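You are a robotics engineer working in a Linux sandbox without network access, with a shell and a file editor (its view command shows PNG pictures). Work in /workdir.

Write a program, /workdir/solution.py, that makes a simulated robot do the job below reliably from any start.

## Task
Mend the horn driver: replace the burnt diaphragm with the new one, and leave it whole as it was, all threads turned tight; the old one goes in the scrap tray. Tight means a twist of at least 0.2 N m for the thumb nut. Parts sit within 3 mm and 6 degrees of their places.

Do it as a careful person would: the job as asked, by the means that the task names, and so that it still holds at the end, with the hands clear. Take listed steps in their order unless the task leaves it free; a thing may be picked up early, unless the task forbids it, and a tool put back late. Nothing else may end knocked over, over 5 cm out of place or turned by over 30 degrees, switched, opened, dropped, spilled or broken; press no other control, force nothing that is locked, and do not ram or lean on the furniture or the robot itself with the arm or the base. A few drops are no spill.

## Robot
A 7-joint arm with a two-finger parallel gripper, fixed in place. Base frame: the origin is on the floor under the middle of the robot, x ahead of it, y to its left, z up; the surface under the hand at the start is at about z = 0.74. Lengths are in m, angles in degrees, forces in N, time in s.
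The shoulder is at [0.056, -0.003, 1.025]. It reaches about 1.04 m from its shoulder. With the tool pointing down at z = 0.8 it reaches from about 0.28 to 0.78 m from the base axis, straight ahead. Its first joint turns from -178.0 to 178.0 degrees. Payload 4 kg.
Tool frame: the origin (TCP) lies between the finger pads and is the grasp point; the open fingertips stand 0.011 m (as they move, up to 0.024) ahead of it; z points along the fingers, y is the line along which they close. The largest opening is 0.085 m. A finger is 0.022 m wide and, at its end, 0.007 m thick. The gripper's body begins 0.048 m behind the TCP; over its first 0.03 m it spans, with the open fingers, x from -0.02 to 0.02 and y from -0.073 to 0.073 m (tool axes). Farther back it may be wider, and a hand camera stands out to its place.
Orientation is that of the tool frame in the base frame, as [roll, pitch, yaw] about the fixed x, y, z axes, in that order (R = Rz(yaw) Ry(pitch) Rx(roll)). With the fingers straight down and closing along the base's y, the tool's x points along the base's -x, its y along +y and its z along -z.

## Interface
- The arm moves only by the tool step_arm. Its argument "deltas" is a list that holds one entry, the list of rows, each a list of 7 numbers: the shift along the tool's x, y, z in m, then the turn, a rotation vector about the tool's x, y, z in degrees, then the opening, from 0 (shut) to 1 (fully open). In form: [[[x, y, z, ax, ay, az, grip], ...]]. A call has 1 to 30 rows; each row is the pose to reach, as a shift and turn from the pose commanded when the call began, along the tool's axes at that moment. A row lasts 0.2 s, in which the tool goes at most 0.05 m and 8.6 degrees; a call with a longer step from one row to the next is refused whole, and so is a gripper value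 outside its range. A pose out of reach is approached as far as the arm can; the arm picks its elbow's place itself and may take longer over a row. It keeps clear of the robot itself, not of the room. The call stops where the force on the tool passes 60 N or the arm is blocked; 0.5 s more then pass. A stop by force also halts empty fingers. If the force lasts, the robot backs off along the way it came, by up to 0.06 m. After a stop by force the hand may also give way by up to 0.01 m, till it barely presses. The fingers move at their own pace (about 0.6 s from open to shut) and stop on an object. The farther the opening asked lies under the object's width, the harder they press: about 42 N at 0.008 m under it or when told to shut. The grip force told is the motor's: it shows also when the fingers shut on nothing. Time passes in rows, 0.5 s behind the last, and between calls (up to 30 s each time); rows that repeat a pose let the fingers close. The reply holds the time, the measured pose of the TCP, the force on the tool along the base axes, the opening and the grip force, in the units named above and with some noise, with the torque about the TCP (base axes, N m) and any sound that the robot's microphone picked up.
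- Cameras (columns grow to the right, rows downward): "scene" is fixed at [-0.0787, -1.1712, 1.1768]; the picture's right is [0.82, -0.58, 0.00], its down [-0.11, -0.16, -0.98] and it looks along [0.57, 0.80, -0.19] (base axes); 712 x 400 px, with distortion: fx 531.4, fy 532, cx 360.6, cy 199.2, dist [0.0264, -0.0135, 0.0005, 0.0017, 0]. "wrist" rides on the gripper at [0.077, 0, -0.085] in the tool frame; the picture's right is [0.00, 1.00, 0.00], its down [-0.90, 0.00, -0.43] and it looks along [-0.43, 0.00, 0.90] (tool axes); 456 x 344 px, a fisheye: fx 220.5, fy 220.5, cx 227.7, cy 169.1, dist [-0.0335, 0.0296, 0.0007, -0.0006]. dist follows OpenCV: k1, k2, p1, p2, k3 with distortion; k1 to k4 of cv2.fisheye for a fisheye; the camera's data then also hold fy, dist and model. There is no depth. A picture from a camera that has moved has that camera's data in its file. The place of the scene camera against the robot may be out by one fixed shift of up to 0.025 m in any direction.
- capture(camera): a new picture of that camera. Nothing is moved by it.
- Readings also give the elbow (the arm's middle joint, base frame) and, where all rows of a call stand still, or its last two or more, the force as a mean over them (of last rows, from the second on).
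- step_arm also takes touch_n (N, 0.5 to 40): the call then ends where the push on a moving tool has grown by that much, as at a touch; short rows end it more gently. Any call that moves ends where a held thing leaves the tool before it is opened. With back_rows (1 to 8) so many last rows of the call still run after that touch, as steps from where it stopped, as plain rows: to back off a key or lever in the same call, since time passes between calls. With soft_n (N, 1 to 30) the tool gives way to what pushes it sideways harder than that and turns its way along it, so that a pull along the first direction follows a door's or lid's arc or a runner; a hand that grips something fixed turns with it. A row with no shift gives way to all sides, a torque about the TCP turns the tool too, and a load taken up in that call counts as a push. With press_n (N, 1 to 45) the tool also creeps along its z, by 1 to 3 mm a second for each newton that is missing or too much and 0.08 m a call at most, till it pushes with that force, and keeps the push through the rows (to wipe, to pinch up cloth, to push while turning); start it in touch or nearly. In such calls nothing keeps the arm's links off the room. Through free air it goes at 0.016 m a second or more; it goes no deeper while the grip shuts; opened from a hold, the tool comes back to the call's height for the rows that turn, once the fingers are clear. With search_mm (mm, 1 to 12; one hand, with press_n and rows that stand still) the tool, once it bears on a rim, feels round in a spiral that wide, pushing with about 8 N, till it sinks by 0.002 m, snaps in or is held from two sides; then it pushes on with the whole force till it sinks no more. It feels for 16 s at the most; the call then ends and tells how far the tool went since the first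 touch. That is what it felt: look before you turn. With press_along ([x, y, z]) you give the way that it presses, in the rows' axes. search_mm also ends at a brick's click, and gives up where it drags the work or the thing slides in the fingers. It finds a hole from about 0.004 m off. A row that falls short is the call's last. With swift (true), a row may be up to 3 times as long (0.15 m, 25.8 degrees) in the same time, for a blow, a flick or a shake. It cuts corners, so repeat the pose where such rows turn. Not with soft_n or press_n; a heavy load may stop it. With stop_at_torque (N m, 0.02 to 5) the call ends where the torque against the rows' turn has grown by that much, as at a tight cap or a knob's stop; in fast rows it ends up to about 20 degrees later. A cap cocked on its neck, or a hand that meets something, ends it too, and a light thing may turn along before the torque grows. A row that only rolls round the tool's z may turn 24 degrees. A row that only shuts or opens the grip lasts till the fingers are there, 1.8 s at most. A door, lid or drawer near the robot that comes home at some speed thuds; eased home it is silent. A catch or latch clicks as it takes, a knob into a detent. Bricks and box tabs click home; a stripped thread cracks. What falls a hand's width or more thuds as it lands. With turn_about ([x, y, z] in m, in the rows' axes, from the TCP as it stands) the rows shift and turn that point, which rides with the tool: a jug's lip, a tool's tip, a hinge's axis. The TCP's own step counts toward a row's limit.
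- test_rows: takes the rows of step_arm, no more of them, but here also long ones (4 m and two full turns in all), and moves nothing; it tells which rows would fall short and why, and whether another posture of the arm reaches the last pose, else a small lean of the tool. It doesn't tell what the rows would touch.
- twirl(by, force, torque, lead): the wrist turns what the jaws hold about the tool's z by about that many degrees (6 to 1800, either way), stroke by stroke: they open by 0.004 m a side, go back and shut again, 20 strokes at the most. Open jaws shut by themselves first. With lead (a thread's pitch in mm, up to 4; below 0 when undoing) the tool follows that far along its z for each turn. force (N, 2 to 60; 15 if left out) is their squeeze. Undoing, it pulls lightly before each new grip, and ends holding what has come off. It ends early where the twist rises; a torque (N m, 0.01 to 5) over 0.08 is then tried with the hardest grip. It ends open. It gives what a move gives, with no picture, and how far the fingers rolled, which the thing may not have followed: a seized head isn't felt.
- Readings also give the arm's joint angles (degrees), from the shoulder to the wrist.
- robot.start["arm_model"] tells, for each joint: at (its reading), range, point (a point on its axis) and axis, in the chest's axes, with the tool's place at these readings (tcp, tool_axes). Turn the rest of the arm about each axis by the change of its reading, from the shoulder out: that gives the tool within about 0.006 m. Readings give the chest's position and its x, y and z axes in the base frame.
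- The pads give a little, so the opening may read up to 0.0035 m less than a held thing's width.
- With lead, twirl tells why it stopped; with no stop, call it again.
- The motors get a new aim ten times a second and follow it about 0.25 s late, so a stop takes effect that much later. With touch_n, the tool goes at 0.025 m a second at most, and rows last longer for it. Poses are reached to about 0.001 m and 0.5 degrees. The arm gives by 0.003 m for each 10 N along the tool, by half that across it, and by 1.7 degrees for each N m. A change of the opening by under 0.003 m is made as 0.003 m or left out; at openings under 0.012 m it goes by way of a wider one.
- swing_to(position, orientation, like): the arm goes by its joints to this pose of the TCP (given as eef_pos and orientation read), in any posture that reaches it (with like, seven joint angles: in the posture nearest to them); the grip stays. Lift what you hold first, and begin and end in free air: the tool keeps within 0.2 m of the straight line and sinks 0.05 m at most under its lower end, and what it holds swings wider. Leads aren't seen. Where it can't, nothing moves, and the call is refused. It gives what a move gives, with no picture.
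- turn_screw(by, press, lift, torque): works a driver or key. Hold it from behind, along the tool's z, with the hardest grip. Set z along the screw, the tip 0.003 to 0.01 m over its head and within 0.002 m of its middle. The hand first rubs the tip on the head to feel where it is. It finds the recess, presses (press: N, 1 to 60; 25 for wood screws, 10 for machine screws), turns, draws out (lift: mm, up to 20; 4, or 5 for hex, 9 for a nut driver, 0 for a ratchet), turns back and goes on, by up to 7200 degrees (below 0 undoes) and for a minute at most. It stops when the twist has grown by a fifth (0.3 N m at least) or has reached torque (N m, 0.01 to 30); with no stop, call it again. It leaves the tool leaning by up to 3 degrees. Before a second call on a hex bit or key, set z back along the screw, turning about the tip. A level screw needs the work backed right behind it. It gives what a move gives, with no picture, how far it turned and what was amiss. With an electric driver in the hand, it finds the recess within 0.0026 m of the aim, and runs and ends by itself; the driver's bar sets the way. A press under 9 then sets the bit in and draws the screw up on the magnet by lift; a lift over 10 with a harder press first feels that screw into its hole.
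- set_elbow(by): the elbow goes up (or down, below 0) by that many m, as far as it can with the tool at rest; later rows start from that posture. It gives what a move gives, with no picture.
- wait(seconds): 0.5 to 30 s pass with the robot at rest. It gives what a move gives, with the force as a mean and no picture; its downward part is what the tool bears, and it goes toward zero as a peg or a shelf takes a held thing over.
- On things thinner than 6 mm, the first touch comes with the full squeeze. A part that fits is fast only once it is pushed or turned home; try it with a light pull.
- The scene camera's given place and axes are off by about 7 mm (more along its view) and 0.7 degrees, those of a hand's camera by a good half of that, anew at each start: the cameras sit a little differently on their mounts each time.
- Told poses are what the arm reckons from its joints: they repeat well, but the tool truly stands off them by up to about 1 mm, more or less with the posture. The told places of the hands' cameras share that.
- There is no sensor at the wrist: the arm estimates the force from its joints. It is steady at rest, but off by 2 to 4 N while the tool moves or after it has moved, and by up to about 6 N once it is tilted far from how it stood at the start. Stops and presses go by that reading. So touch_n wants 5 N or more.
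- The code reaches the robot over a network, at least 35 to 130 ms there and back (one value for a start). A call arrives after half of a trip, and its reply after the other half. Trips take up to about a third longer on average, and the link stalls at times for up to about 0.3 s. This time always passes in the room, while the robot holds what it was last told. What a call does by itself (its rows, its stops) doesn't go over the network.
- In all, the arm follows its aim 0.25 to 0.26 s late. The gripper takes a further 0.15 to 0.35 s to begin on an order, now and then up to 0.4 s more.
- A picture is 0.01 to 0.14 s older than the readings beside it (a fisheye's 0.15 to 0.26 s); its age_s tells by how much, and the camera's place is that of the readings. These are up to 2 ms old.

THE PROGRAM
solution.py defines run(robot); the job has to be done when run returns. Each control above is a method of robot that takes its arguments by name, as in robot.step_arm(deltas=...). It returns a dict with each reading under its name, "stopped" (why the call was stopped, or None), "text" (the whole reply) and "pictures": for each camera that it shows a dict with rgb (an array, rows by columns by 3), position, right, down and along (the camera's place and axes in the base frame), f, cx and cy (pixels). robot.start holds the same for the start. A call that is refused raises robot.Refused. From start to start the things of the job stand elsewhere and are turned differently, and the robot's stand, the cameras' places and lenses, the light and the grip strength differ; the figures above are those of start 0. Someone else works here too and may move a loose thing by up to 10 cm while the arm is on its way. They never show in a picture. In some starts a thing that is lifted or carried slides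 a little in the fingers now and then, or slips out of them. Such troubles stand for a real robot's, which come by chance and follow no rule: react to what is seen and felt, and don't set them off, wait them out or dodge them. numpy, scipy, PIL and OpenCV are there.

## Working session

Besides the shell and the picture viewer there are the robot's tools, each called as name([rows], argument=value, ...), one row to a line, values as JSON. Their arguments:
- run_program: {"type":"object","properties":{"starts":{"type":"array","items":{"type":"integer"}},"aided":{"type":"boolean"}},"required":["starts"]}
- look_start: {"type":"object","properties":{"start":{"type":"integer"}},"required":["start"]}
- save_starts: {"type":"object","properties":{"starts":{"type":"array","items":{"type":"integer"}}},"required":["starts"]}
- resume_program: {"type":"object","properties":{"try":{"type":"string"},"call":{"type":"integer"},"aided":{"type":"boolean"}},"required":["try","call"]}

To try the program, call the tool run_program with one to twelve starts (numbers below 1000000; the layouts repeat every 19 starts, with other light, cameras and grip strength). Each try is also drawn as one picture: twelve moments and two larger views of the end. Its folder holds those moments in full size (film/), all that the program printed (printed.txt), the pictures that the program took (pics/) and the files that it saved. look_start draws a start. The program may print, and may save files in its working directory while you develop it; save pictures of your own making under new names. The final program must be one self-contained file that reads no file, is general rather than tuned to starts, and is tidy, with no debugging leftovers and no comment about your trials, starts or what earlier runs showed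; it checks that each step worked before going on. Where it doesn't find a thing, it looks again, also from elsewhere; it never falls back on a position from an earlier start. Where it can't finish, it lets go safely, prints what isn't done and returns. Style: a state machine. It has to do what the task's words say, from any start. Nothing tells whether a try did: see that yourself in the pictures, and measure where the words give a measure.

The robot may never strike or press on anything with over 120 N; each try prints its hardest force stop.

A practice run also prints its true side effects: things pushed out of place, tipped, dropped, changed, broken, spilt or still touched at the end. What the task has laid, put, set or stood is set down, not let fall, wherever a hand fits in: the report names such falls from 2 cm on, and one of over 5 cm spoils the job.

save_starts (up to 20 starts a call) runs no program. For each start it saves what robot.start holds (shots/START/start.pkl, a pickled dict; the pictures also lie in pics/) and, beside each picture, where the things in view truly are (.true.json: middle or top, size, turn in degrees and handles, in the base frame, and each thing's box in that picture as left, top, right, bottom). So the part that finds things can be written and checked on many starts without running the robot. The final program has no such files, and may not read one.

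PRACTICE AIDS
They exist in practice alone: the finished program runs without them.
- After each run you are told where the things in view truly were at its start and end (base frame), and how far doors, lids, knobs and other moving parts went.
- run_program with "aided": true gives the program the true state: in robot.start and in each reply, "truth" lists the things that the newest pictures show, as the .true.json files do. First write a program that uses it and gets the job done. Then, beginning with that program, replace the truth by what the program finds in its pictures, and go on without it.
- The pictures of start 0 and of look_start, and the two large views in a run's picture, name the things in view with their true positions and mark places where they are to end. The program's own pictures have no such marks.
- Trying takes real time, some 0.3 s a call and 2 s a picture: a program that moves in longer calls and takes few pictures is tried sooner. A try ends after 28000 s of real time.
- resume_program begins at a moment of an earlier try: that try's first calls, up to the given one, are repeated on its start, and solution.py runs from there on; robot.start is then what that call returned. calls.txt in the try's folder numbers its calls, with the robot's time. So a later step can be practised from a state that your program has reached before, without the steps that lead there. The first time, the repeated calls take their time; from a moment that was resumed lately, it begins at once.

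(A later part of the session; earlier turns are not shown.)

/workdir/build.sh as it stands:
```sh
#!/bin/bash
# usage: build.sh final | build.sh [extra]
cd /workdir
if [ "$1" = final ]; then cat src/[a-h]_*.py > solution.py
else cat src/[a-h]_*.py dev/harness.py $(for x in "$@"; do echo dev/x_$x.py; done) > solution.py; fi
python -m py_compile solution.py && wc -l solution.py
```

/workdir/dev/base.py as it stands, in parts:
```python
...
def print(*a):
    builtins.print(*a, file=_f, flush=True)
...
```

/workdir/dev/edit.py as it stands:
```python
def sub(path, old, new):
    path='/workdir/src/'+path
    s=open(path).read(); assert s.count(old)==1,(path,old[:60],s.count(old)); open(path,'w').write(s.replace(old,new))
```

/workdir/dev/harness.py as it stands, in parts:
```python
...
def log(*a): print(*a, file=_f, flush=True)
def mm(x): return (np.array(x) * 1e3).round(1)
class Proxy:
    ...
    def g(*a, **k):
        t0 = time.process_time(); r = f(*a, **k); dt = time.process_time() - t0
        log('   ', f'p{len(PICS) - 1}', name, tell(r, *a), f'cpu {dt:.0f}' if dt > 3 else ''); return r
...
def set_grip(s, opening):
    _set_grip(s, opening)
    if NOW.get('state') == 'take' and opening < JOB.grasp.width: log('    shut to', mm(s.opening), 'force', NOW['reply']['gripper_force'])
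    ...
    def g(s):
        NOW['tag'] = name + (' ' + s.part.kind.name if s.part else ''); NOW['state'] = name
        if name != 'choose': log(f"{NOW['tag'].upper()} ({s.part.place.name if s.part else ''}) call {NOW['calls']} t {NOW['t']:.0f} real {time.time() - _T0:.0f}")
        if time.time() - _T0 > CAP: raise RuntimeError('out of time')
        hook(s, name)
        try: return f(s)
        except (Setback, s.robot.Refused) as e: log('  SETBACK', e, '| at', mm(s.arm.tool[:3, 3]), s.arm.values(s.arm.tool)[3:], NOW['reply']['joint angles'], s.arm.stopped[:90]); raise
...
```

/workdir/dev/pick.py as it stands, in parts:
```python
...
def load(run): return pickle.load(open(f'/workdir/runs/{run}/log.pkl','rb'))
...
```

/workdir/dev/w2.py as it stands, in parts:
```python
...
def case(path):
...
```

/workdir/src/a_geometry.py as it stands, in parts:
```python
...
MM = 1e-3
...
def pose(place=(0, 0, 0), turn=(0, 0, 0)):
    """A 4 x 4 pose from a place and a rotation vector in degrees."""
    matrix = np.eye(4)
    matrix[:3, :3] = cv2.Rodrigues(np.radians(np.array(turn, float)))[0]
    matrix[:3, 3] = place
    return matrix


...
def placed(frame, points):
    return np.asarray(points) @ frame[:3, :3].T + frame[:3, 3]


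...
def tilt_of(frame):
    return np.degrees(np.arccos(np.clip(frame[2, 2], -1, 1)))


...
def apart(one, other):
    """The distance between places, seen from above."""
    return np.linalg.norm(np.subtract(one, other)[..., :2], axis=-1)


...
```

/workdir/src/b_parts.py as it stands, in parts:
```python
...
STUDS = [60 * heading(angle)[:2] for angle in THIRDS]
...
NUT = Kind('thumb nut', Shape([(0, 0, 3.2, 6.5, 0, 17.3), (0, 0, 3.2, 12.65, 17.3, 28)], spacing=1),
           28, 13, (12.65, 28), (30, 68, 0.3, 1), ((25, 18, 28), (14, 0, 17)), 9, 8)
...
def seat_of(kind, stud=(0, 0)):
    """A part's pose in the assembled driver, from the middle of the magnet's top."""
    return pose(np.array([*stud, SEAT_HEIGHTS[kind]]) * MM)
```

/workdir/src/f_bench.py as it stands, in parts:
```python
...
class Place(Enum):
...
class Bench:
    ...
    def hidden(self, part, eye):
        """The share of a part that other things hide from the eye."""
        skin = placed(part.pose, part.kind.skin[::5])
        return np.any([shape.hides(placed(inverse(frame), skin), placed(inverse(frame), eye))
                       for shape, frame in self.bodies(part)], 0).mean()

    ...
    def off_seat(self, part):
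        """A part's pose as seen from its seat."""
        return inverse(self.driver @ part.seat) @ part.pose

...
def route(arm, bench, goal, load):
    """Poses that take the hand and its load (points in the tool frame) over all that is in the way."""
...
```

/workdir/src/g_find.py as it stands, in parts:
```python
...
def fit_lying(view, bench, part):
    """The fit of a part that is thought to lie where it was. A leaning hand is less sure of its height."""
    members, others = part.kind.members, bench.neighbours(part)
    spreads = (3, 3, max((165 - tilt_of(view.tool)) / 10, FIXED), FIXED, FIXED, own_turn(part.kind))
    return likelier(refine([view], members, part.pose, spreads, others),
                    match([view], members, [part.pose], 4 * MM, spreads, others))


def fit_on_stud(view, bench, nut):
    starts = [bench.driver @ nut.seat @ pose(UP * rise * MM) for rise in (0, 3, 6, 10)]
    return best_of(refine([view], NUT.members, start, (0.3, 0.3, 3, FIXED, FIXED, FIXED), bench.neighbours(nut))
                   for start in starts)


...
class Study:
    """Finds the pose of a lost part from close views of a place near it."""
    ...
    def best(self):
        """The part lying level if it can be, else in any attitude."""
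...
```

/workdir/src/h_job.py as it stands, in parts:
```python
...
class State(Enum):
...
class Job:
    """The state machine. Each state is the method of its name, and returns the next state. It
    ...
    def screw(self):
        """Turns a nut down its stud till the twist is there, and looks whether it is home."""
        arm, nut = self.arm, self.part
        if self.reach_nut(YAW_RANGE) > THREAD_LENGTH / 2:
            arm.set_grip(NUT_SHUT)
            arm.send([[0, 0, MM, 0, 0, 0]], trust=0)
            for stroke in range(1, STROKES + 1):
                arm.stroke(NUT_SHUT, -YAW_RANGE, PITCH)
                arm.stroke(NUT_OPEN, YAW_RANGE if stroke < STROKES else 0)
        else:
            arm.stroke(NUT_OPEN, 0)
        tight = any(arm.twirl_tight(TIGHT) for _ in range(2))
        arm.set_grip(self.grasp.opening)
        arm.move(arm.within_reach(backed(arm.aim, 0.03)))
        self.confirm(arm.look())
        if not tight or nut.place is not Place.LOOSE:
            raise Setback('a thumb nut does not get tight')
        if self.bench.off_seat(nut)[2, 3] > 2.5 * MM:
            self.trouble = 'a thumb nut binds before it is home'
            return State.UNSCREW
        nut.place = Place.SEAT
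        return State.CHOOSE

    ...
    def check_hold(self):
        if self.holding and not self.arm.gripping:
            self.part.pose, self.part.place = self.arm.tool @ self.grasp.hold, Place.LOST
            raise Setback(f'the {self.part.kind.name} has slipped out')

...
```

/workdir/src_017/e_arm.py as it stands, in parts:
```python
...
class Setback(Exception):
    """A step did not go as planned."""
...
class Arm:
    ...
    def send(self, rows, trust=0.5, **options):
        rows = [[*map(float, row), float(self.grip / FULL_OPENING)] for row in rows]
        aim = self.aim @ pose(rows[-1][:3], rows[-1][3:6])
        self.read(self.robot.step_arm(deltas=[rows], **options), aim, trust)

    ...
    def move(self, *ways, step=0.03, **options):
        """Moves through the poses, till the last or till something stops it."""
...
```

```bash
cd /workdir && grep -v "^    >>" runs/019_start121/out.txt | cut -c1-170 | tail -64 | head -40
```

```text
    p119 fit_driver 0.64 err [ 0.8  0.6 -0. ] yaw -0.3 
    p119 fit_on_stud 0.24 err [-0.4 -3.5  0.2] tilt 0.0/20 rise 8.2 
  SETBACK the thumb nut is not where it was | at [552.3 205.3 905.4] [182.6  -0.1  -0. ] [-9.1, 55.7, -69.0, 78.7, 51.7, 79.7, 123.1] 
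SEARCH THUMB NUT (LOST) call 405 t 932 real 2182
    p123 study 0.68 err [-0.4 -0.2 -1. ] tilt 19.6/20 hint [542. 210.] cpu 7
LOCATE THUMB NUT (ASTRAY) call 416 t 953 real 2231
    grasp w 25.0 open 39.0 rest 0 at [555.7 215.7 883.7] tw -133 [-18.4   6.6] cpu 0
    p124 fit_driver 0.69 err [ 0.2  0.5 -0. ] yaw 0.0 
    p124 fit_on_stud 0.18 err [-1.4 -3.8 -1.7] tilt 0.0/20 rise 6.3 
  SETBACK the thumb nut is not where it was | at [562.2 234.6 939.8] [-109.7  -18.3    6.8] [33.4, 50.2, 4.8, 51.1, 8.7, 93.9, -140.1] 
SEARCH THUMB NUT (LOST) call 418 t 964 real 2243
    p128 study 0.70 err [-0.4  0.2 -0.1] tilt 20.1/20 hint [542. 208.] cpu 8
LOCATE THUMB NUT (ASTRAY) call 429 t 984 real 2290
    grasp w 25.0 open 39.0 rest 0 at [556.  216.2 884.5] tw 45 [-18.7   7.5] cpu 0
    p129 fit_driver 0.63 err [ 0.6 -0.1 -0. ] yaw 0.7 
    p129 fit_on_stud 0.37 err [-1.6 -4.6 -4.9] tilt 0.0/20 rise 3.1 
  SETBACK the thumb nut is not where it was | at [563.2 235.1 941.3] [ 68.2 -18.6   7.4] [19.5, 55.2, -34.8, 48.4, 36.1, 101.3, 23.5] 
SEARCH THUMB NUT (LOST) call 431 t 996 real 2315
    p133 study 0.68 err [-0.3  0.2  0.3] tilt 18.1/20 hint [542. 210.] cpu 11
LOCATE THUMB NUT (ASTRAY) call 441 t 1013 real 2363
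    grasp w 25.0 open 39.0 rest 0 at [555.3 215.8 885.2] tw -130 [-17.4   5. ] cpu 0
    p134 fit_driver 0.66 err [-0.   1.2 -0. ] yaw -0.3 
    p134 fit_on_stud 0.29 err [-1.3 -3.  -4.6] tilt 0.0/20 rise 3.4 
  SETBACK the thumb nut is not where it was | at [560.1 233.5 941.5] [-106.3  -17.5    5.1] [33.3, 48.1, 4.0, 54.8, 9.4, 90.5, -137.6] 
SEARCH THUMB NUT (LOST) call 443 t 1026 real 2379
    p138 study 0.66 err [-0.1  0.4 -0.4] tilt 18.3/20 hint [534. 208.] cpu 11
LOCATE THUMB NUT (ASTRAY) call 454 t 1047 real 2446
    grasp w 25.0 open 39.0 rest 0 at [556.1 215.9 884.5] tw 45 [-17.1   6.6] cpu 0
    p139 fit_driver 0.61 err [ 0.5 -0.  -0. ] yaw 0.7 
    p139 fit_on_stud 0.40 err [-1.7 -4.6 -5.3] tilt 0.0/20 rise 2.7 
SCREW THUMB NUT (LOOSE) call 456 t 1060 real 2464
    p140 fit_driver 0.65 err [ 1.6 -0.1 -0. ] yaw -0.1 
    p140 fit_on_stud 0.24 err [ 0.2 -4.4  0.3] tilt 0.0/20 rise 8.4 
  SETBACK the thumb nut is not where it was | at [552.4 205.  906. ] [182.6   0.    0. ] [-8.8, 54.8, -67.5, 78.8, 50.4, 78.7, 123.9] 
SEARCH THUMB NUT (LOST) call 458 t 1065 real 2473
    p144 study 0.61 err [-0.5  0.9 -0.9] tilt 17.6/20 hint [542. 212.] cpu 11
LOCATE THUMB NUT (ASTRAY) call 469 t 1085 real 2521
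    grasp w 25.0 open 39.0 rest 0 at [555.4 216.2 884. ] tw 47 [-16.6   6. ] cpu 0
    p145 fit_driver 0.61 err [ 0.2  0.5 -0. ] yaw 0.7 
    p145 fit_on_stud 0.45 err [-2.1 -4.1 -5.6] tilt 0.0/20 rise 2.4 
```

```bash
cd /workdir && python - <<'E'
import sys; sys.path.insert(0,'dev')
from edit import sub
sub('h_job.py',"for _ in range(2))\n        arm.set_grip(self.grasp.opening)","for _ in range(4))\n        arm.set_grip(self.grasp.opening)")
sub('h_job.py',"""        if not tight or nut.place is not Place.LOOSE:
            raise Setback('a thumb nut does not get tight')
        if self.bench.off_seat(nut)[2, 3] > 2.5 * MM:
            self.trouble = 'a thumb nut binds before it is home'
            return State.UNSCREW
""","""        if nut.place is not Place.LOOSE:
            raise Setback('a thumb nut is not on its stud')
        if not tight or self.bench.off_seat(nut)[2, 3] > 2.5 * MM:
            self.trouble = 'a thumb nut does not get home and tight'
            return State.UNSCREW
""")
E
cd dev; export OMP_NUM_THREADS=1; cat > t7.py <<'E'
from w2 import *
L=load('019_start121')
c,V,b,part,hint,t=case('/workdir/bm/019_121_123.pkl'); f=Study(V,b,part,hint).best(); print(f.support,tilt_of(f.pose)); part.pose=f.pose
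part.seat=min((seat_of(NUT,s) for s in STUDS),key=lambda S:apart((b.driver@S)[:3,3],f.pose[:3,3]))
for i in (119,124,129,134,139,140,145):
    v=mk(L[i]); g=fit_lying(v,b,part); h=fit_on_stud(v,b,part); print(i,round(g.support,2),(placed(g.pose,NUT.middle)-t['centre'])*1e3,'stud',round(h.support,2),b.hidden(part,v.eye))
E
python t7.py
```

```text
Traceback (most recent call last):
  File "/workdir/dev/t7.py", line 3, in <module>
    c,V,b,part,hint,t=case('/workdir/bm/019_121_123.pkl'); f=Study(V,b,part,hint).best(); print(f.support,tilt_of(f.pose)); part.pose=f.pose
                      ~~~~^^^^^^^^^^^^^^^^^^^^^^^^^^^^^^^
  File "/workdir/dev/w2.py", line 4, in case
    c=pickle.load(open(path,'rb')); d,mat,tray,room,grey=c['bench']; mat=mat@pose(turn=UP*180*(mat[0,1]<0)); b=Bench(d,mat.copy(),tray.copy(),room,grey); b.move_driver(d)
                  ~~~~^^^^^^^^^^^
FileNotFoundError: [Errno 2] No such file or directory: '/workdir/bm/019_121_123.pkl'
```

```bash
cd /workdir/dev; export OMP_NUM_THREADS=1; ls ../bm | grep 019_121; k=$(ls ../bm | grep 019_121_1[1-9]. | head -1); sed -i "s/019_121_123.pkl/$k/" t7.py; python t7.py
```

```text
019_121_10.pkl
019_121_112.pkl
019_121_117.pkl
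019_121_20.pkl
019_121_26.pkl
019_121_34.pkl
019_121_42.pkl
019_121_90.pkl
0.6715520419197285 18.55947780886505
119 0.65 [ 0.42  0.49 -1.14] stud 0.24 0.02127659574468085
124 0.59 [-0.54 -0.08 -1.02] stud 0.22 0.0
129 0.7 [-0.81 -0.49 -0.86] stud 0.4 0.02127659574468085
134 0.64 [-1.19  0.4  -1.06] stud 0.26 0.0
139 0.67 [-0.98 -0.41 -1.06] stud 0.44 0.02127659574468085
140 0.63 [ 1.33 -0.15 -1.14] stud 0.23 0.02127659574468085
145 0.69 [-1.25  0.02 -1.08] stud 0.44 0.02127659574468085
```

```bash
cd /workdir && cat > dev/x_mix.py <<'E'
_travel = Job.travel
DROPS = dict(n=0, last=None)
def travel(s, goal, opening=None):
    arm = s.arm
    key = (id(s.part), s.goal)
    if s.holding and key != DROPS['last'] and NOW['state'] in ('set_down', 'fit', 'scrap') and apart(goal[:3, 3], arm.aim[:3, 3]) > 0.03:
        DROPS['last'] = key
        if RNG.random() < 0.27 and DROPS['n'] < 4:
            ways = route(arm, s.bench, goal, placed(s.grasp.hold, s.part.kind.skin))
            cum = np.cumsum([0] + [np.linalg.norm(a[:3, 3] - b[:3, 3]) for a, b in zip([arm.aim] + ways, ways)])[1:]
            k = int(np.searchsorted(cum, cum[-1] * RNG.uniform(0.1, 0.9))); k = min(max(k, 2), len(ways) - 1)
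            grip = arm.grip
            arm.move(*ways[:k - 1])
            arm.grip = s.grasp.width + 0.006
            arm.move(*ways[k - 1:k + 1]); arm.send([[0] * 6] * 3); arm.set_grip(grip)
            DROPS['n'] += 1
            log('  INJECTED DROP', s.part.kind.name, mm(arm.tool[:3, 3]), 'from driver', mm(apart(arm.tool[:3, 3], s.bench.driver[:3, 3])), 'gripping', arm.gripping)
            s.check_hold()
    return _travel(s, goal, opening)
Job.travel = travel
E
./build.sh mix
```

```text
1944 solution.py
```

run_program(starts=[124,125,126,127,128,129,130,131,132,133,134,135], aided=true)

```text
start 124: the program ran to its end; ended at 1218 s after 478 calls; force stops 0; side effects: none; picture: runs/020_start124/film.png
truly, at the start (base frame, m): driver magnet middle [0.581, 0.256, 0.803], turned -135.0 degrees; new diaphragm middle [0.454, -0.025, 0.76], turned 42.0 degrees; cork gasket middle [0.581, 0.256, 0.817], turned -135.0 degrees; clamp ring middle [0.581, 0.256, 0.829], turned -135.0 degrees; back cover middle [0.591, 0.245, 0.851], turned -135.0 degrees; thumb nut middle [0.623, 0.213, 0.859], turned -135.0 degrees; thumb nut middle [0.596, 0.314, 0.859], turned -135.0 degrees; thumb nut middle [0.523, 0.24, 0.859], turned -135.0 degrees; burnt diaphragm middle [0.581, 0.256, 0.816], turned -135.0 degrees; scrap tray top [0.641, -0.165, 0.752], turned -89.0 degrees; scrap tray middle [0.641, -0.165, 0.76], turned -89.0 degrees; grey bench mat middle [0.585, 0.154, 0.744], turned -89.0 degrees
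truly, at the end (base frame, m): driver magnet middle [0.581, 0.256, 0.803], turned -135.0 degrees; new diaphragm middle [0.581, 0.255, 0.816], turned 25.0 degrees; cork gasket middle [0.582, 0.256, 0.817], turned -146.0 degrees; clamp ring middle [0.582, 0.256, 0.829], turned -136.0 degrees; back cover middle [0.592, 0.244, 0.851], turned -135.0 degrees; thumb nut middle [0.624, 0.213, 0.859], turned -122.0 degrees; thumb nut middle [0.597, 0.314, 0.859], turned -107.0 degrees; thumb nut middle [0.523, 0.24, 0.859], turned -82.0 degrees; burnt diaphragm middle [0.625, -0.166, 0.764], turned 60.0 degrees; scrap tray top [0.641, -0.165, 0.752], turned -89.0 degrees; grey bench mat middle [0.585, 0.154, 0.744], turned -89.0 degrees; yellow duster middle [0.882, 0.419, 0.758], its own corners [[0.931, 0.53, 0.744], [0.894, 0.438, 0.741], [0.824, 0.302, 0.741], [0.779, 0.348, 0.742]], 20% lying open
The driver is mended.

start 125: the program ran to its end; ended at 1391 s after 524 calls; force stops 0; side effects: none; picture: runs/020_start125/film.png
truly, at the start (base frame, m): driver magnet middle [0.621, 0.099, 0.803], turned -52.0 degrees; new diaphragm middle [0.565, -0.138, 0.76], turned -153.0 degrees; cork gasket middle [0.621, 0.099, 0.817], turned -52.0 degrees; clamp ring middle [0.621, 0.099, 0.829], turned -52.0 degrees; back cover middle [0.633, 0.108, 0.851], turned -52.0 degrees; thumb nut middle [0.668, 0.136, 0.859], turned -52.0 degrees; thumb nut middle [0.565, 0.121, 0.859], turned -52.0 degrees; thumb nut middle [0.63, 0.039, 0.859], turned -52.0 degrees; burnt diaphragm middle [0.621, 0.099, 0.816], turned -52.0 degrees; scrap tray top [0.665, -0.28, 0.752], turned -90.0 degrees; grey bench mat middle [0.615, 0.04, 0.744], turned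 -90.0 degrees
truly, at the end (base frame, m): driver magnet middle [0.622, 0.098, 0.803], turned -52.0 degrees; new diaphragm middle [0.623, 0.098, 0.816], turned -139.0 degrees; cork gasket middle [0.622, 0.099, 0.817], turned -62.0 degrees; clamp ring middle [0.623, 0.099, 0.829], turned -111.0 degrees; back cover middle [0.635, 0.108, 0.851], turned -52.0 degrees; thumb nut middle [0.669, 0.135, 0.859], turned 8.0 degrees; thumb nut middle [0.566, 0.121, 0.859], turned 59.0 degrees; thumb nut middle [0.631, 0.039, 0.859], turned -34.0 degrees; burnt diaphragm middle [0.662, -0.28, 0.764], turned 119.0 degrees; scrap tray top [0.665, -0.28, 0.752], turned -90.0 degrees; grey bench mat middle [0.615, 0.04, 0.744], turned -90.0 degrees; yellow duster middle [0.882, 0.319, 0.758], its own corners [[0.931, 0.43, 0.744], [0.893, 0.339, 0.741], [0.824, 0.202, 0.741], [0.779, 0.248, 0.742]], 20% lying open; scrap tray middle [0.665, -0.28, 0.76], turned -90.0 degrees
The driver is mended.

start 126: the program ran to its end; ended at 1359 s after 531 calls; force stops 0; side effects: none; picture: runs/020_start126/film.png
truly, at the start (base frame, m): driver magnet middle [0.63, 0.026, 0.803], turned -133.0 degrees; new diaphragm middle [0.496, -0.245, 0.76], turned 38.0 degrees; cork gasket middle [0.63, 0.026, 0.817], turned -133.0 degrees; clamp ring middle [0.63, 0.026, 0.829], turned -133.0 degrees; back cover middle [0.641, 0.016, 0.851], turned -133.0 degrees; thumb nut middle [0.673, -0.015, 0.859], turned -133.0 degrees; thumb nut middle [0.643, 0.085, 0.859], turned -133.0 degrees; thumb nut middle [0.572, 0.009, 0.859], turned -133.0 degrees; burnt diaphragm middle [0.63, 0.026, 0.816], turned -133.0 degrees; scrap tray top [0.665, -0.38, 0.752],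 turned -90.0 degrees
truly, at the end (base frame, m): driver magnet middle [0.63, 0.026, 0.803], turned -133.0 degrees; new diaphragm middle [0.631, 0.025, 0.816], turned 23.0 degrees; cork gasket middle [0.63, 0.025, 0.817], turned -133.0 degrees; clamp ring middle [0.63, 0.026, 0.829], turned 75.0 degrees; back cover middle [0.642, 0.015, 0.851], turned -133.0 degrees; thumb nut middle [0.62, -0.112, 0.762], turned -75.0 degrees; thumb nut middle [0.644, 0.084, 0.859], turned -81.0 degrees; thumb nut middle [0.56, -0.1, 0.759], turned -66.0 degrees; burnt diaphragm middle [0.652, -0.38, 0.764], turned -59.0 degrees; scrap tray top [0.665, -0.381, 0.752], turned -90.0 degrees; grey bench mat middle [0.615, -0.06, 0.744], turned -90.0 degrees; scrap tray middle [0.665, -0.381, 0.76], turned -90.0 degrees; driver leaflet middle [0.884, -0.367, 0.873], turned -89.0 degrees
The driver is not mended: the thumb nut has slipped out.
Not done: the thumb nut in its seat.
Not done: the thumb nut in its seat.

start 127: the program ran to its end; ended at 1348 s after 496 calls; force stops 0; side effects: none; picture: runs/020_start127/film.png
truly, at the start (base frame, m): driver magnet middle [0.576, 0.196, 0.803], turned -44.0 degrees; new diaphragm middle [0.557, -0.043, 0.76], turned -38.0 degrees; cork gasket middle [0.576, 0.196, 0.817], turned -44.0 degrees; clamp ring middle [0.576, 0.196, 0.829], turned -44.0 degrees; back cover middle [0.587, 0.207, 0.851], turned -44.0 degrees; thumb nut middle [0.618, 0.239, 0.859], turned -44.0 degrees; thumb nut middle [0.518, 0.211, 0.859], turned -44.0 degrees; thumb nut middle [0.593, 0.138, 0.859], turned -44.0 degrees; burnt diaphragm middle [0.576, 0.196, 0.816], turned -44.0 degrees; scrap tray top [0.665, -0.18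, 0.752], turned -90.0 degrees; scrap tray middle [0.665, -0.18, 0.76], turned -90.0 degrees
truly, at the end (base frame, m): driver magnet middle [0.576, 0.195, 0.803], turned -44.0 degrees; new diaphragm middle [0.577, 0.196, 0.816], turned -56.0 degrees; cork gasket middle [0.577, 0.196, 0.817], turned -150.0 degrees; clamp ring middle [0.577, 0.195, 0.829], turned 117.0 degrees; back cover middle [0.587, 0.206, 0.851], turned -44.0 degrees; thumb nut middle [0.618, 0.239, 0.859], turned 3.0 degrees; thumb nut middle [0.518, 0.21, 0.859], turned -34.0 degrees; thumb nut middle [0.593, 0.138, 0.859], turned -40.0 degrees; burnt diaphragm middle [0.666, -0.182, 0.764], turned -150.0 degrees; scrap tray top [0.665, -0.18, 0.752], turned -90.0 degrees; grey bench mat middle [0.615, 0.14, 0.744], turned -90.0 degrees; yellow duster middle [0.882, 0.419, 0.758], its own corners [[0.931, 0.53, 0.744], [0.893, 0.439, 0.741], [0.824, 0.302, 0.741], [0.779, 0.348, 0.742]], 20% lying open; scrap tray middle [0.665, -0.18, 0.76], turned -90.0 degrees
The driver is mended.

start 128: the program ran to its end; ended at 1713 s after 635 calls; force stops 0; side effects: none; picture: runs/020_start128/film.png
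truly, at the start (base frame, m): driver magnet middle [0.713, 0.003, 0.803], turned -110.0 degrees; new diaphragm middle [0.573, -0.154, 0.76], turned 131.0 degrees; cork gasket middle [0.713, 0.003, 0.817], turned -110.0 degrees; clamp ring middle [0.713, 0.003, 0.829], turned -110.0 degrees; back cover middle [0.727, -0.002, 0.851], turned -110.0 degrees; thumb nut middle [0.769, -0.017, 0.859], turned -110.0 degrees; thumb nut middle [0.702, 0.062, 0.859], turned -110.0 degrees; thumb nut middle [0.667, -0.036, 0.859], turned -110.0 degrees; burnt diaphragm middle [0.713, 0.003, 0.816], turned -110.0 degrees; scrap tray top [0.687, -0.343, 0.752], turned -90.0 degrees
truly, at the end (base frame, m): driver magnet middle [0.715, 0.002, 0.803], turned -110.0 degrees; new diaphragm middle [0.714, 0.002, 0.816], turned 89.0 degrees; cork gasket middle [0.714, 0.002, 0.817], turned -106.0 degrees; clamp ring middle [0.715, 0.002, 0.829], turned -110.0 degrees; back cover middle [0.729, -0.003, 0.851], turned -110.0 degrees; thumb nut middle [0.771, -0.018, 0.859], turned 149.0 degrees; thumb nut middle [0.704, 0.061, 0.859], turned -65.0 degrees; thumb nut middle [0.669, -0.036, 0.859], turned -165.0 degrees; burnt diaphragm middle [0.679, -0.345, 0.764], turned 121.0 degrees; scrap tray top [0.688, -0.344, 0.752], turned -90.0 degrees; grey bench mat middle [0.636, -0.024, 0.744], turned -90.0 degrees; yellow duster middle [0.932, 0.269, 0.758], its own corners [[0.981, 0.38, 0.744], [0.944, 0.288, 0.741], [0.874, 0.152, 0.741], [0.829, 0.198, 0.742]], 20% lying open; scrap tray middle [0.688, -0.344, 0.76], turned -90.0 degrees; driver leaflet middle [0.937, -0.326, 0.873], turned -91.0 degrees
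The driver is mended.

start 129: the program ran to its end; ended at 1118 s after 437 calls; force stops 0; side effects: none; picture: runs/020_start129/film.png
truly, at the start (base frame, m): driver magnet middle [0.61, 0.115, 0.803], turned -96.0 degrees; new diaphragm middle [0.466, -0.18, 0.76], turned 68.0 degrees; cork gasket middle [0.61, 0.115, 0.817], turned -96.0 degrees; clamp ring middle [0.61, 0.115, 0.829], turned -96.0 degrees; back cover middle [0.625, 0.114, 0.851], turned -96.0 degrees; thumb nut middle [0.67, 0.109, 0.859], turned -96.0 degrees; thumb nut middle [0.586, 0.17, 0.859], turned -96.0 degrees; thumb nut middle [0.575, 0.066, 0.859], turned -96.0 degrees; burnt diaphragm middle [0.61, 0.115, 0.816], turned -96.0 degrees; scrap tray top [0.661, -0.316, 0.752], turned -90.0 degrees
truly, at the end (base frame, m): driver magnet middle [0.611, 0.115, 0.803], turned -96.0 degrees; new diaphragm middle [0.611, 0.114, 0.816], turned 38.0 degrees; cork gasket middle [0.612, 0.113, 0.817], turned -93.0 degrees; clamp ring middle [0.611, 0.115, 0.829], turned -112.0 degrees; back cover middle [0.605, 0.128, 0.851], turned 24.0 degrees; thumb nut middle [0.67, 0.109, 0.859], turned -53.0 degrees; thumb nut middle [0.586, 0.17, 0.859], turned -13.0 degrees; thumb nut middle [0.576, 0.066, 0.859], turned -89.0 degrees; burnt diaphragm middle [0.661, -0.317, 0.764], turned 179.0 degrees; scrap tray top [0.661, -0.316, 0.752], turned -90.0 degrees; grey bench mat middle [0.611, 0.004, 0.744], turned -90.0 degrees; yellow duster middle [0.882, 0.269, 0.758], its own corners [[0.931, 0.38, 0.744], [0.894, 0.288, 0.741], [0.824, 0.152, 0.741], [0.779, 0.198, 0.742]], 20% lying open
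The driver is mended.

start 130: the program ran to its end; ended at 745 s after 263 calls; force stops 0; side effects: none; picture: runs/020_start130/film.png
truly, at the start (base frame, m): driver magnet middle [0.643, 0.09, 0.803], turned -68.0 degrees; new diaphragm middle [0.448, -0.095, 0.759], turned -132.0 degrees; cork gasket middle [0.643, 0.09, 0.817], turned -68.0 degrees; clamp ring middle [0.643, 0.09, 0.829], turned -68.0 degrees; back cover middle [0.657, 0.096, 0.851], turned -68.0 degrees; thumb nut middle [0.699, 0.112, 0.859], turned -68.0 degrees; thumb nut middle [0.596, 0.127, 0.859], turned -68.0 degrees; thumb nut middle [0.635, 0.031, 0.859], turned -68.0 degrees; burnt diaphragm middle [0.643, 0.09, 0.816], turned -68.0 degrees; scrap tray top [0.665, -0.28, 0.752], turned -90.0 degrees
truly, at the end (base frame, m): driver magnet middle [0.643, 0.09, 0.803], turned -68.0 degrees; new diaphragm middle [0.447, -0.095, 0.759], turned -132.0 degrees; cork gasket middle [0.643, 0.09, 0.817], turned -68.0 degrees; clamp ring middle [0.643, 0.09, 0.829], turned -68.0 degrees; back cover middle [0.657, 0.096, 0.851], turned -68.0 degrees; thumb nut middle [0.619, 0.237, 0.762], turned 21.0 degrees; thumb nut middle [0.536, 0.175, 0.76], turned -153.0 degrees; thumb nut middle [0.635, 0.031, 0.859], turned -68.0 degrees; burnt diaphragm middle [0.643, 0.09, 0.816], turned -68.0 degrees; scrap tray top [0.665, -0.28, 0.752], turned -90.0 degrees; grey bench mat middle [0.615, 0.04, 0.744], turned -90.0 degrees; yellow duster middle [0.882, 0.319, 0.758], its own corners [[0.931, 0.43, 0.744], [0.894, 0.338, 0.741], [0.824, 0.202, 0.741], [0.779, 0.248, 0.742]], 20% lying open
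The driver is not mended: the thumb nut has slipped out.
Not done: the thumb nut on the bench.
Not done: the thumb nut on the bench.
Not done: the back cover on the bench.
Not done: the felt damper on the bench.
Not done: the clamp ring on the bench.
Not done: the cork gasket on the bench.
Not done: the burnt diaphragm in the scrap tray.
Not done: the new diaphragm in its seat.
Not done: the cork gasket in its seat.
Not done: the clamp ring in its seat.
Not done: the felt damper in its seat.
Not done: the back cover in its seat.
Not done: the thumb nut in its seat.
Not done: the thumb nut in its seat.
Not done: the thumb nut in its seat.

start 131: the program ran to its end; ended at 1256 s after 506 calls; force stops 0; side effects: none; picture: runs/020_start131/film.png
truly, at the start (base frame, m): driver magnet middle [0.59, 0.052, 0.803], turned -92.0 degrees; new diaphragm middle [0.5, -0.143, 0.759], turned 80.0 degrees; cork gasket middle [0.59, 0.052, 0.817], turned -92.0 degrees; clamp ring middle [0.59, 0.052, 0.829], turned -92.0 degrees; back cover middle [0.606, 0.051, 0.851], turned -92.0 degrees; thumb nut middle [0.65, 0.05, 0.859], turned -92.0 degrees; thumb nut middle [0.562, 0.105, 0.859], turned -92.0 degrees; thumb nut middle [0.559, 0.001, 0.859], turned -92.0 degrees; burnt diaphragm middle [0.59, 0.052, 0.816], turned -92.0 degrees; scrap tray top [0.715, -0.33, 0.752], turned -90.0 degrees
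truly, at the end (base frame, m): driver magnet middle [0.591, 0.052, 0.803], turned -92.0 degrees; new diaphragm middle [0.592, 0.051, 0.816], turned 82.0 degrees; cork gasket middle [0.591, 0.051, 0.817], turned -119.0 degrees; back cover middle [0.606, 0.051, 0.851], turned -92.0 degrees; thumb nut middle [0.651, 0.051, 0.859], turned -49.0 degrees; thumb nut middle [0.563, 0.105, 0.859], turned -6.0 degrees; thumb nut middle [0.56, 0.001, 0.859], turned -47.0 degrees; burnt diaphragm middle [0.708, -0.329, 0.764], turned 44.0 degrees; scrap tray top [0.715, -0.33, 0.752], turned -90.0 degrees; grey bench mat middle [0.665, -0.01, 0.744], turned -90.0 degrees
The driver is mended.

start 132: the program ran to its end; ended at 1194 s after 469 calls; force stops 0; side effects: none; picture: runs/020_start132/film.png
truly, at the start (base frame, m): driver magnet middle [0.622, 0.147, 0.803], turned -129.0 degrees; new diaphragm middle [0.474, -0.125, 0.76], turned 120.0 degrees; cork gasket middle [0.622, 0.147, 0.817], turned -129.0 degrees; clamp ring middle [0.622, 0.147, 0.829], turned -129.0 degrees; back cover middle [0.634, 0.138, 0.851], turned -129.0 degrees; thumb nut middle [0.669, 0.11, 0.859], turned -129.0 degrees; thumb nut middle [0.632, 0.207, 0.859], turned -129.0 degrees; thumb nut middle [0.566, 0.126, 0.859], turned -129.0 degrees; burnt diaphragm middle [0.622, 0.147, 0.816], turned -129.0 degrees; scrap tray top [0.653, -0.255, 0.752], turned -89.0 degrees; grey bench mat middle [0.598, 0.064, 0.744], turned -89.0 degrees
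truly, at the end (base frame, m): driver magnet middle [0.623, 0.148, 0.803], turned -129.0 degrees; new diaphragm middle [0.624, 0.148, 0.816], turned 105.0 degrees; cork gasket middle [0.625, 0.148, 0.817], turned -121.0 degrees; clamp ring middle [0.625, 0.148, 0.829], turned -174.0 degrees; back cover middle [0.636, 0.139, 0.851], turned -129.0 degrees; thumb nut middle [0.67, 0.11, 0.859], turned -108.0 degrees; thumb nut middle [0.633, 0.207, 0.859], turned -110.0 degrees; thumb nut middle [0.568, 0.126, 0.859], turned -96.0 degrees; burnt diaphragm middle [0.636, -0.256, 0.764], turned -59.0 degrees; scrap tray top [0.653, -0.255, 0.752], turned -89.0 degrees; grey bench mat middle [0.598, 0.064, 0.744], turned -89.0 degrees; yellow duster middle [0.882, 0.319, 0.758], its own corners [[0.931, 0.43, 0.744], [0.894, 0.338, 0.741], [0.824, 0.202, 0.741], [0.779, 0.248, 0.742]], 20% lying open
The driver is mended.

start 133: the program ran to its end; ended at 1163 s after 445 calls; force stops 0; side effects: none; picture: runs/020_start133/film.png
truly, at the start (base frame, m): driver magnet middle [0.607, 0.003, 0.803], turned -118.0 degrees; new diaphragm middle [0.53, -0.19, 0.76], turned -107.0 degrees; cork gasket middle [0.607, 0.003, 0.817], turned -118.0 degrees; clamp ring middle [0.607, 0.003, 0.829], turned -118.0 degrees; back cover middle [0.621, -0.004, 0.851], turned -118.0 degrees; thumb nut middle [0.66, -0.025, 0.859], turned -118.0 degrees; thumb nut middle [0.605, 0.063, 0.859], turned -118.0 degrees; thumb nut middle [0.556, -0.029, 0.859], turned -118.0 degrees; burnt diaphragm middle [0.607, 0.003, 0.816], turned -118.0 degrees; scrap tray top [0.715, -0.33, 0.752], turned -90.0 degrees
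truly, at the end (base frame, m): driver magnet middle [0.607, 0.003, 0.803], turned -118.0 degrees; new diaphragm middle [0.608, 0.003, 0.816], turned -107.0 degrees; cork gasket middle [0.609, 0.003, 0.817], turned -81.0 degrees; clamp ring middle [0.608, 0.002, 0.829], turned -137.0 degrees; back cover middle [0.621, -0.004, 0.851], turned -118.0 degrees; thumb nut middle [0.66, -0.025, 0.859], turned -57.0 degrees; thumb nut middle [0.605, 0.063, 0.859], turned -68.0 degrees; thumb nut middle [0.557, -0.029, 0.859], turned -104.0 degrees; burnt diaphragm middle [0.715, -0.332, 0.764], turned -22.0 degrees; scrap tray top [0.715, -0.33, 0.752], turned -90.0 degrees; grey bench mat middle [0.665, -0.01, 0.744], turned -90.0 degrees; scrap tray middle [0.715, -0.33, 0.76], turned -90.0 degrees
The driver is mended.

start 134: the program ran to its end; ended at 1522 s after 578 calls; force stops 0; side effects: none; picture: runs/020_start134/film.png
truly, at the start (base frame, m): driver magnet middle [0.575, -0.025, 0.803], turned -105.0 degrees; new diaphragm middle [0.54, -0.18, 0.76], turned -90.0 degrees; cork gasket middle [0.575, -0.025, 0.817], turned -105.0 degrees; clamp ring middle [0.575, -0.025, 0.829], turned -105.0 degrees; back cover middle [0.589, -0.029, 0.851], turned -105.0 degrees; thumb nut middle [0.633, -0.04, 0.859], turned -105.0 degrees; thumb nut middle [0.559, 0.033, 0.859], turned -105.0 degrees; thumb nut middle [0.532, -0.067, 0.859], turned -105.0 degrees; burnt diaphragm middle [0.575, -0.025, 0.816], turned -105.0 degrees; scrap tray top [0.665, -0.33, 0.752], turned -90.0 degrees; scrap tray middle [0.665, -0.33, 0.76], turned -90.0 degrees
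truly, at the end (base frame, m): driver magnet middle [0.574, -0.025, 0.803], turned -105.0 degrees; new diaphragm middle [0.574, -0.025, 0.816], turned -101.0 degrees; cork gasket middle [0.574, -0.024, 0.817], turned -105.0 degrees; clamp ring middle [0.574, -0.024, 0.829], turned -21.0 degrees; back cover middle [0.57, -0.01, 0.851], turned 15.0 degrees; thumb nut middle [0.632, -0.04, 0.859], turned -61.0 degrees; thumb nut middle [0.559, 0.033, 0.859], turned -102.0 degrees; thumb nut middle [0.532, -0.067, 0.859], turned 112.0 degrees; burnt diaphragm middle [0.657, -0.329, 0.764], turned -15.0 degrees; scrap tray top [0.665, -0.33, 0.752], turned -90.0 degrees; grey bench mat middle [0.615, -0.01, 0.744], turned -90.0 degrees; scrap tray middle [0.665, -0.33, 0.76], turned -90.0 degrees; driver leaflet middle [0.88, -0.33, 0.873], turned -90.0 degrees
The driver is mended.

start 135: the program ran to its end; ended at 1332 s after 537 calls; force stops 0; side effects: none; picture: runs/020_start135/film.png
truly, at the start (base frame, m): driver magnet middle [0.621, 0.159, 0.803], turned -129.0 degrees; new diaphragm middle [0.559, -0.052, 0.76], turned 69.0 degrees; clamp ring middle [0.621, 0.159, 0.829], turned -129.0 degrees; back cover middle [0.633, 0.149, 0.851], turned -129.0 degrees; thumb nut middle [0.668, 0.121, 0.859], turned -129.0 degrees; thumb nut middle [0.63, 0.218, 0.859], turned -129.0 degrees; thumb nut middle [0.565, 0.137, 0.859], turned -129.0 degrees; scrap tray top [0.697, -0.202, 0.752], turned -90.0 degrees
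truly, at the end (base frame, m): driver magnet middle [0.622, 0.159, 0.803], turned -128.0 degrees; new diaphragm middle [0.623, 0.159, 0.816], turned 55.0 degrees; cork gasket middle [0.622, 0.16, 0.817], turned -156.0 degrees; back cover middle [0.634, 0.15, 0.851], turned -128.0 degrees; thumb nut middle [0.669, 0.122, 0.859], turned -100.0 degrees; thumb nut middle [0.631, 0.218, 0.859], turned -74.0 degrees; thumb nut middle [0.566, 0.137, 0.859], turned -119.0 degrees; burnt diaphragm middle [0.681, -0.202, 0.764], turned -59.0 degrees; scrap tray top [0.698, -0.202, 0.752], turned -90.0 degrees; grey bench mat middle [0.646, 0.118, 0.744], turned -90.0 degrees; scrap tray middle [0.698, -0.202, 0.76], turned -90.0 degrees; yellow duster middle [0.932, 0.369, 0.758], its own corners [[0.981, 0.48, 0.744], [0.943, 0.389, 0.741], [0.874, 0.252, 0.741], [0.829, 0.298, 0.742]], 20% lying open
The driver is mended.
```

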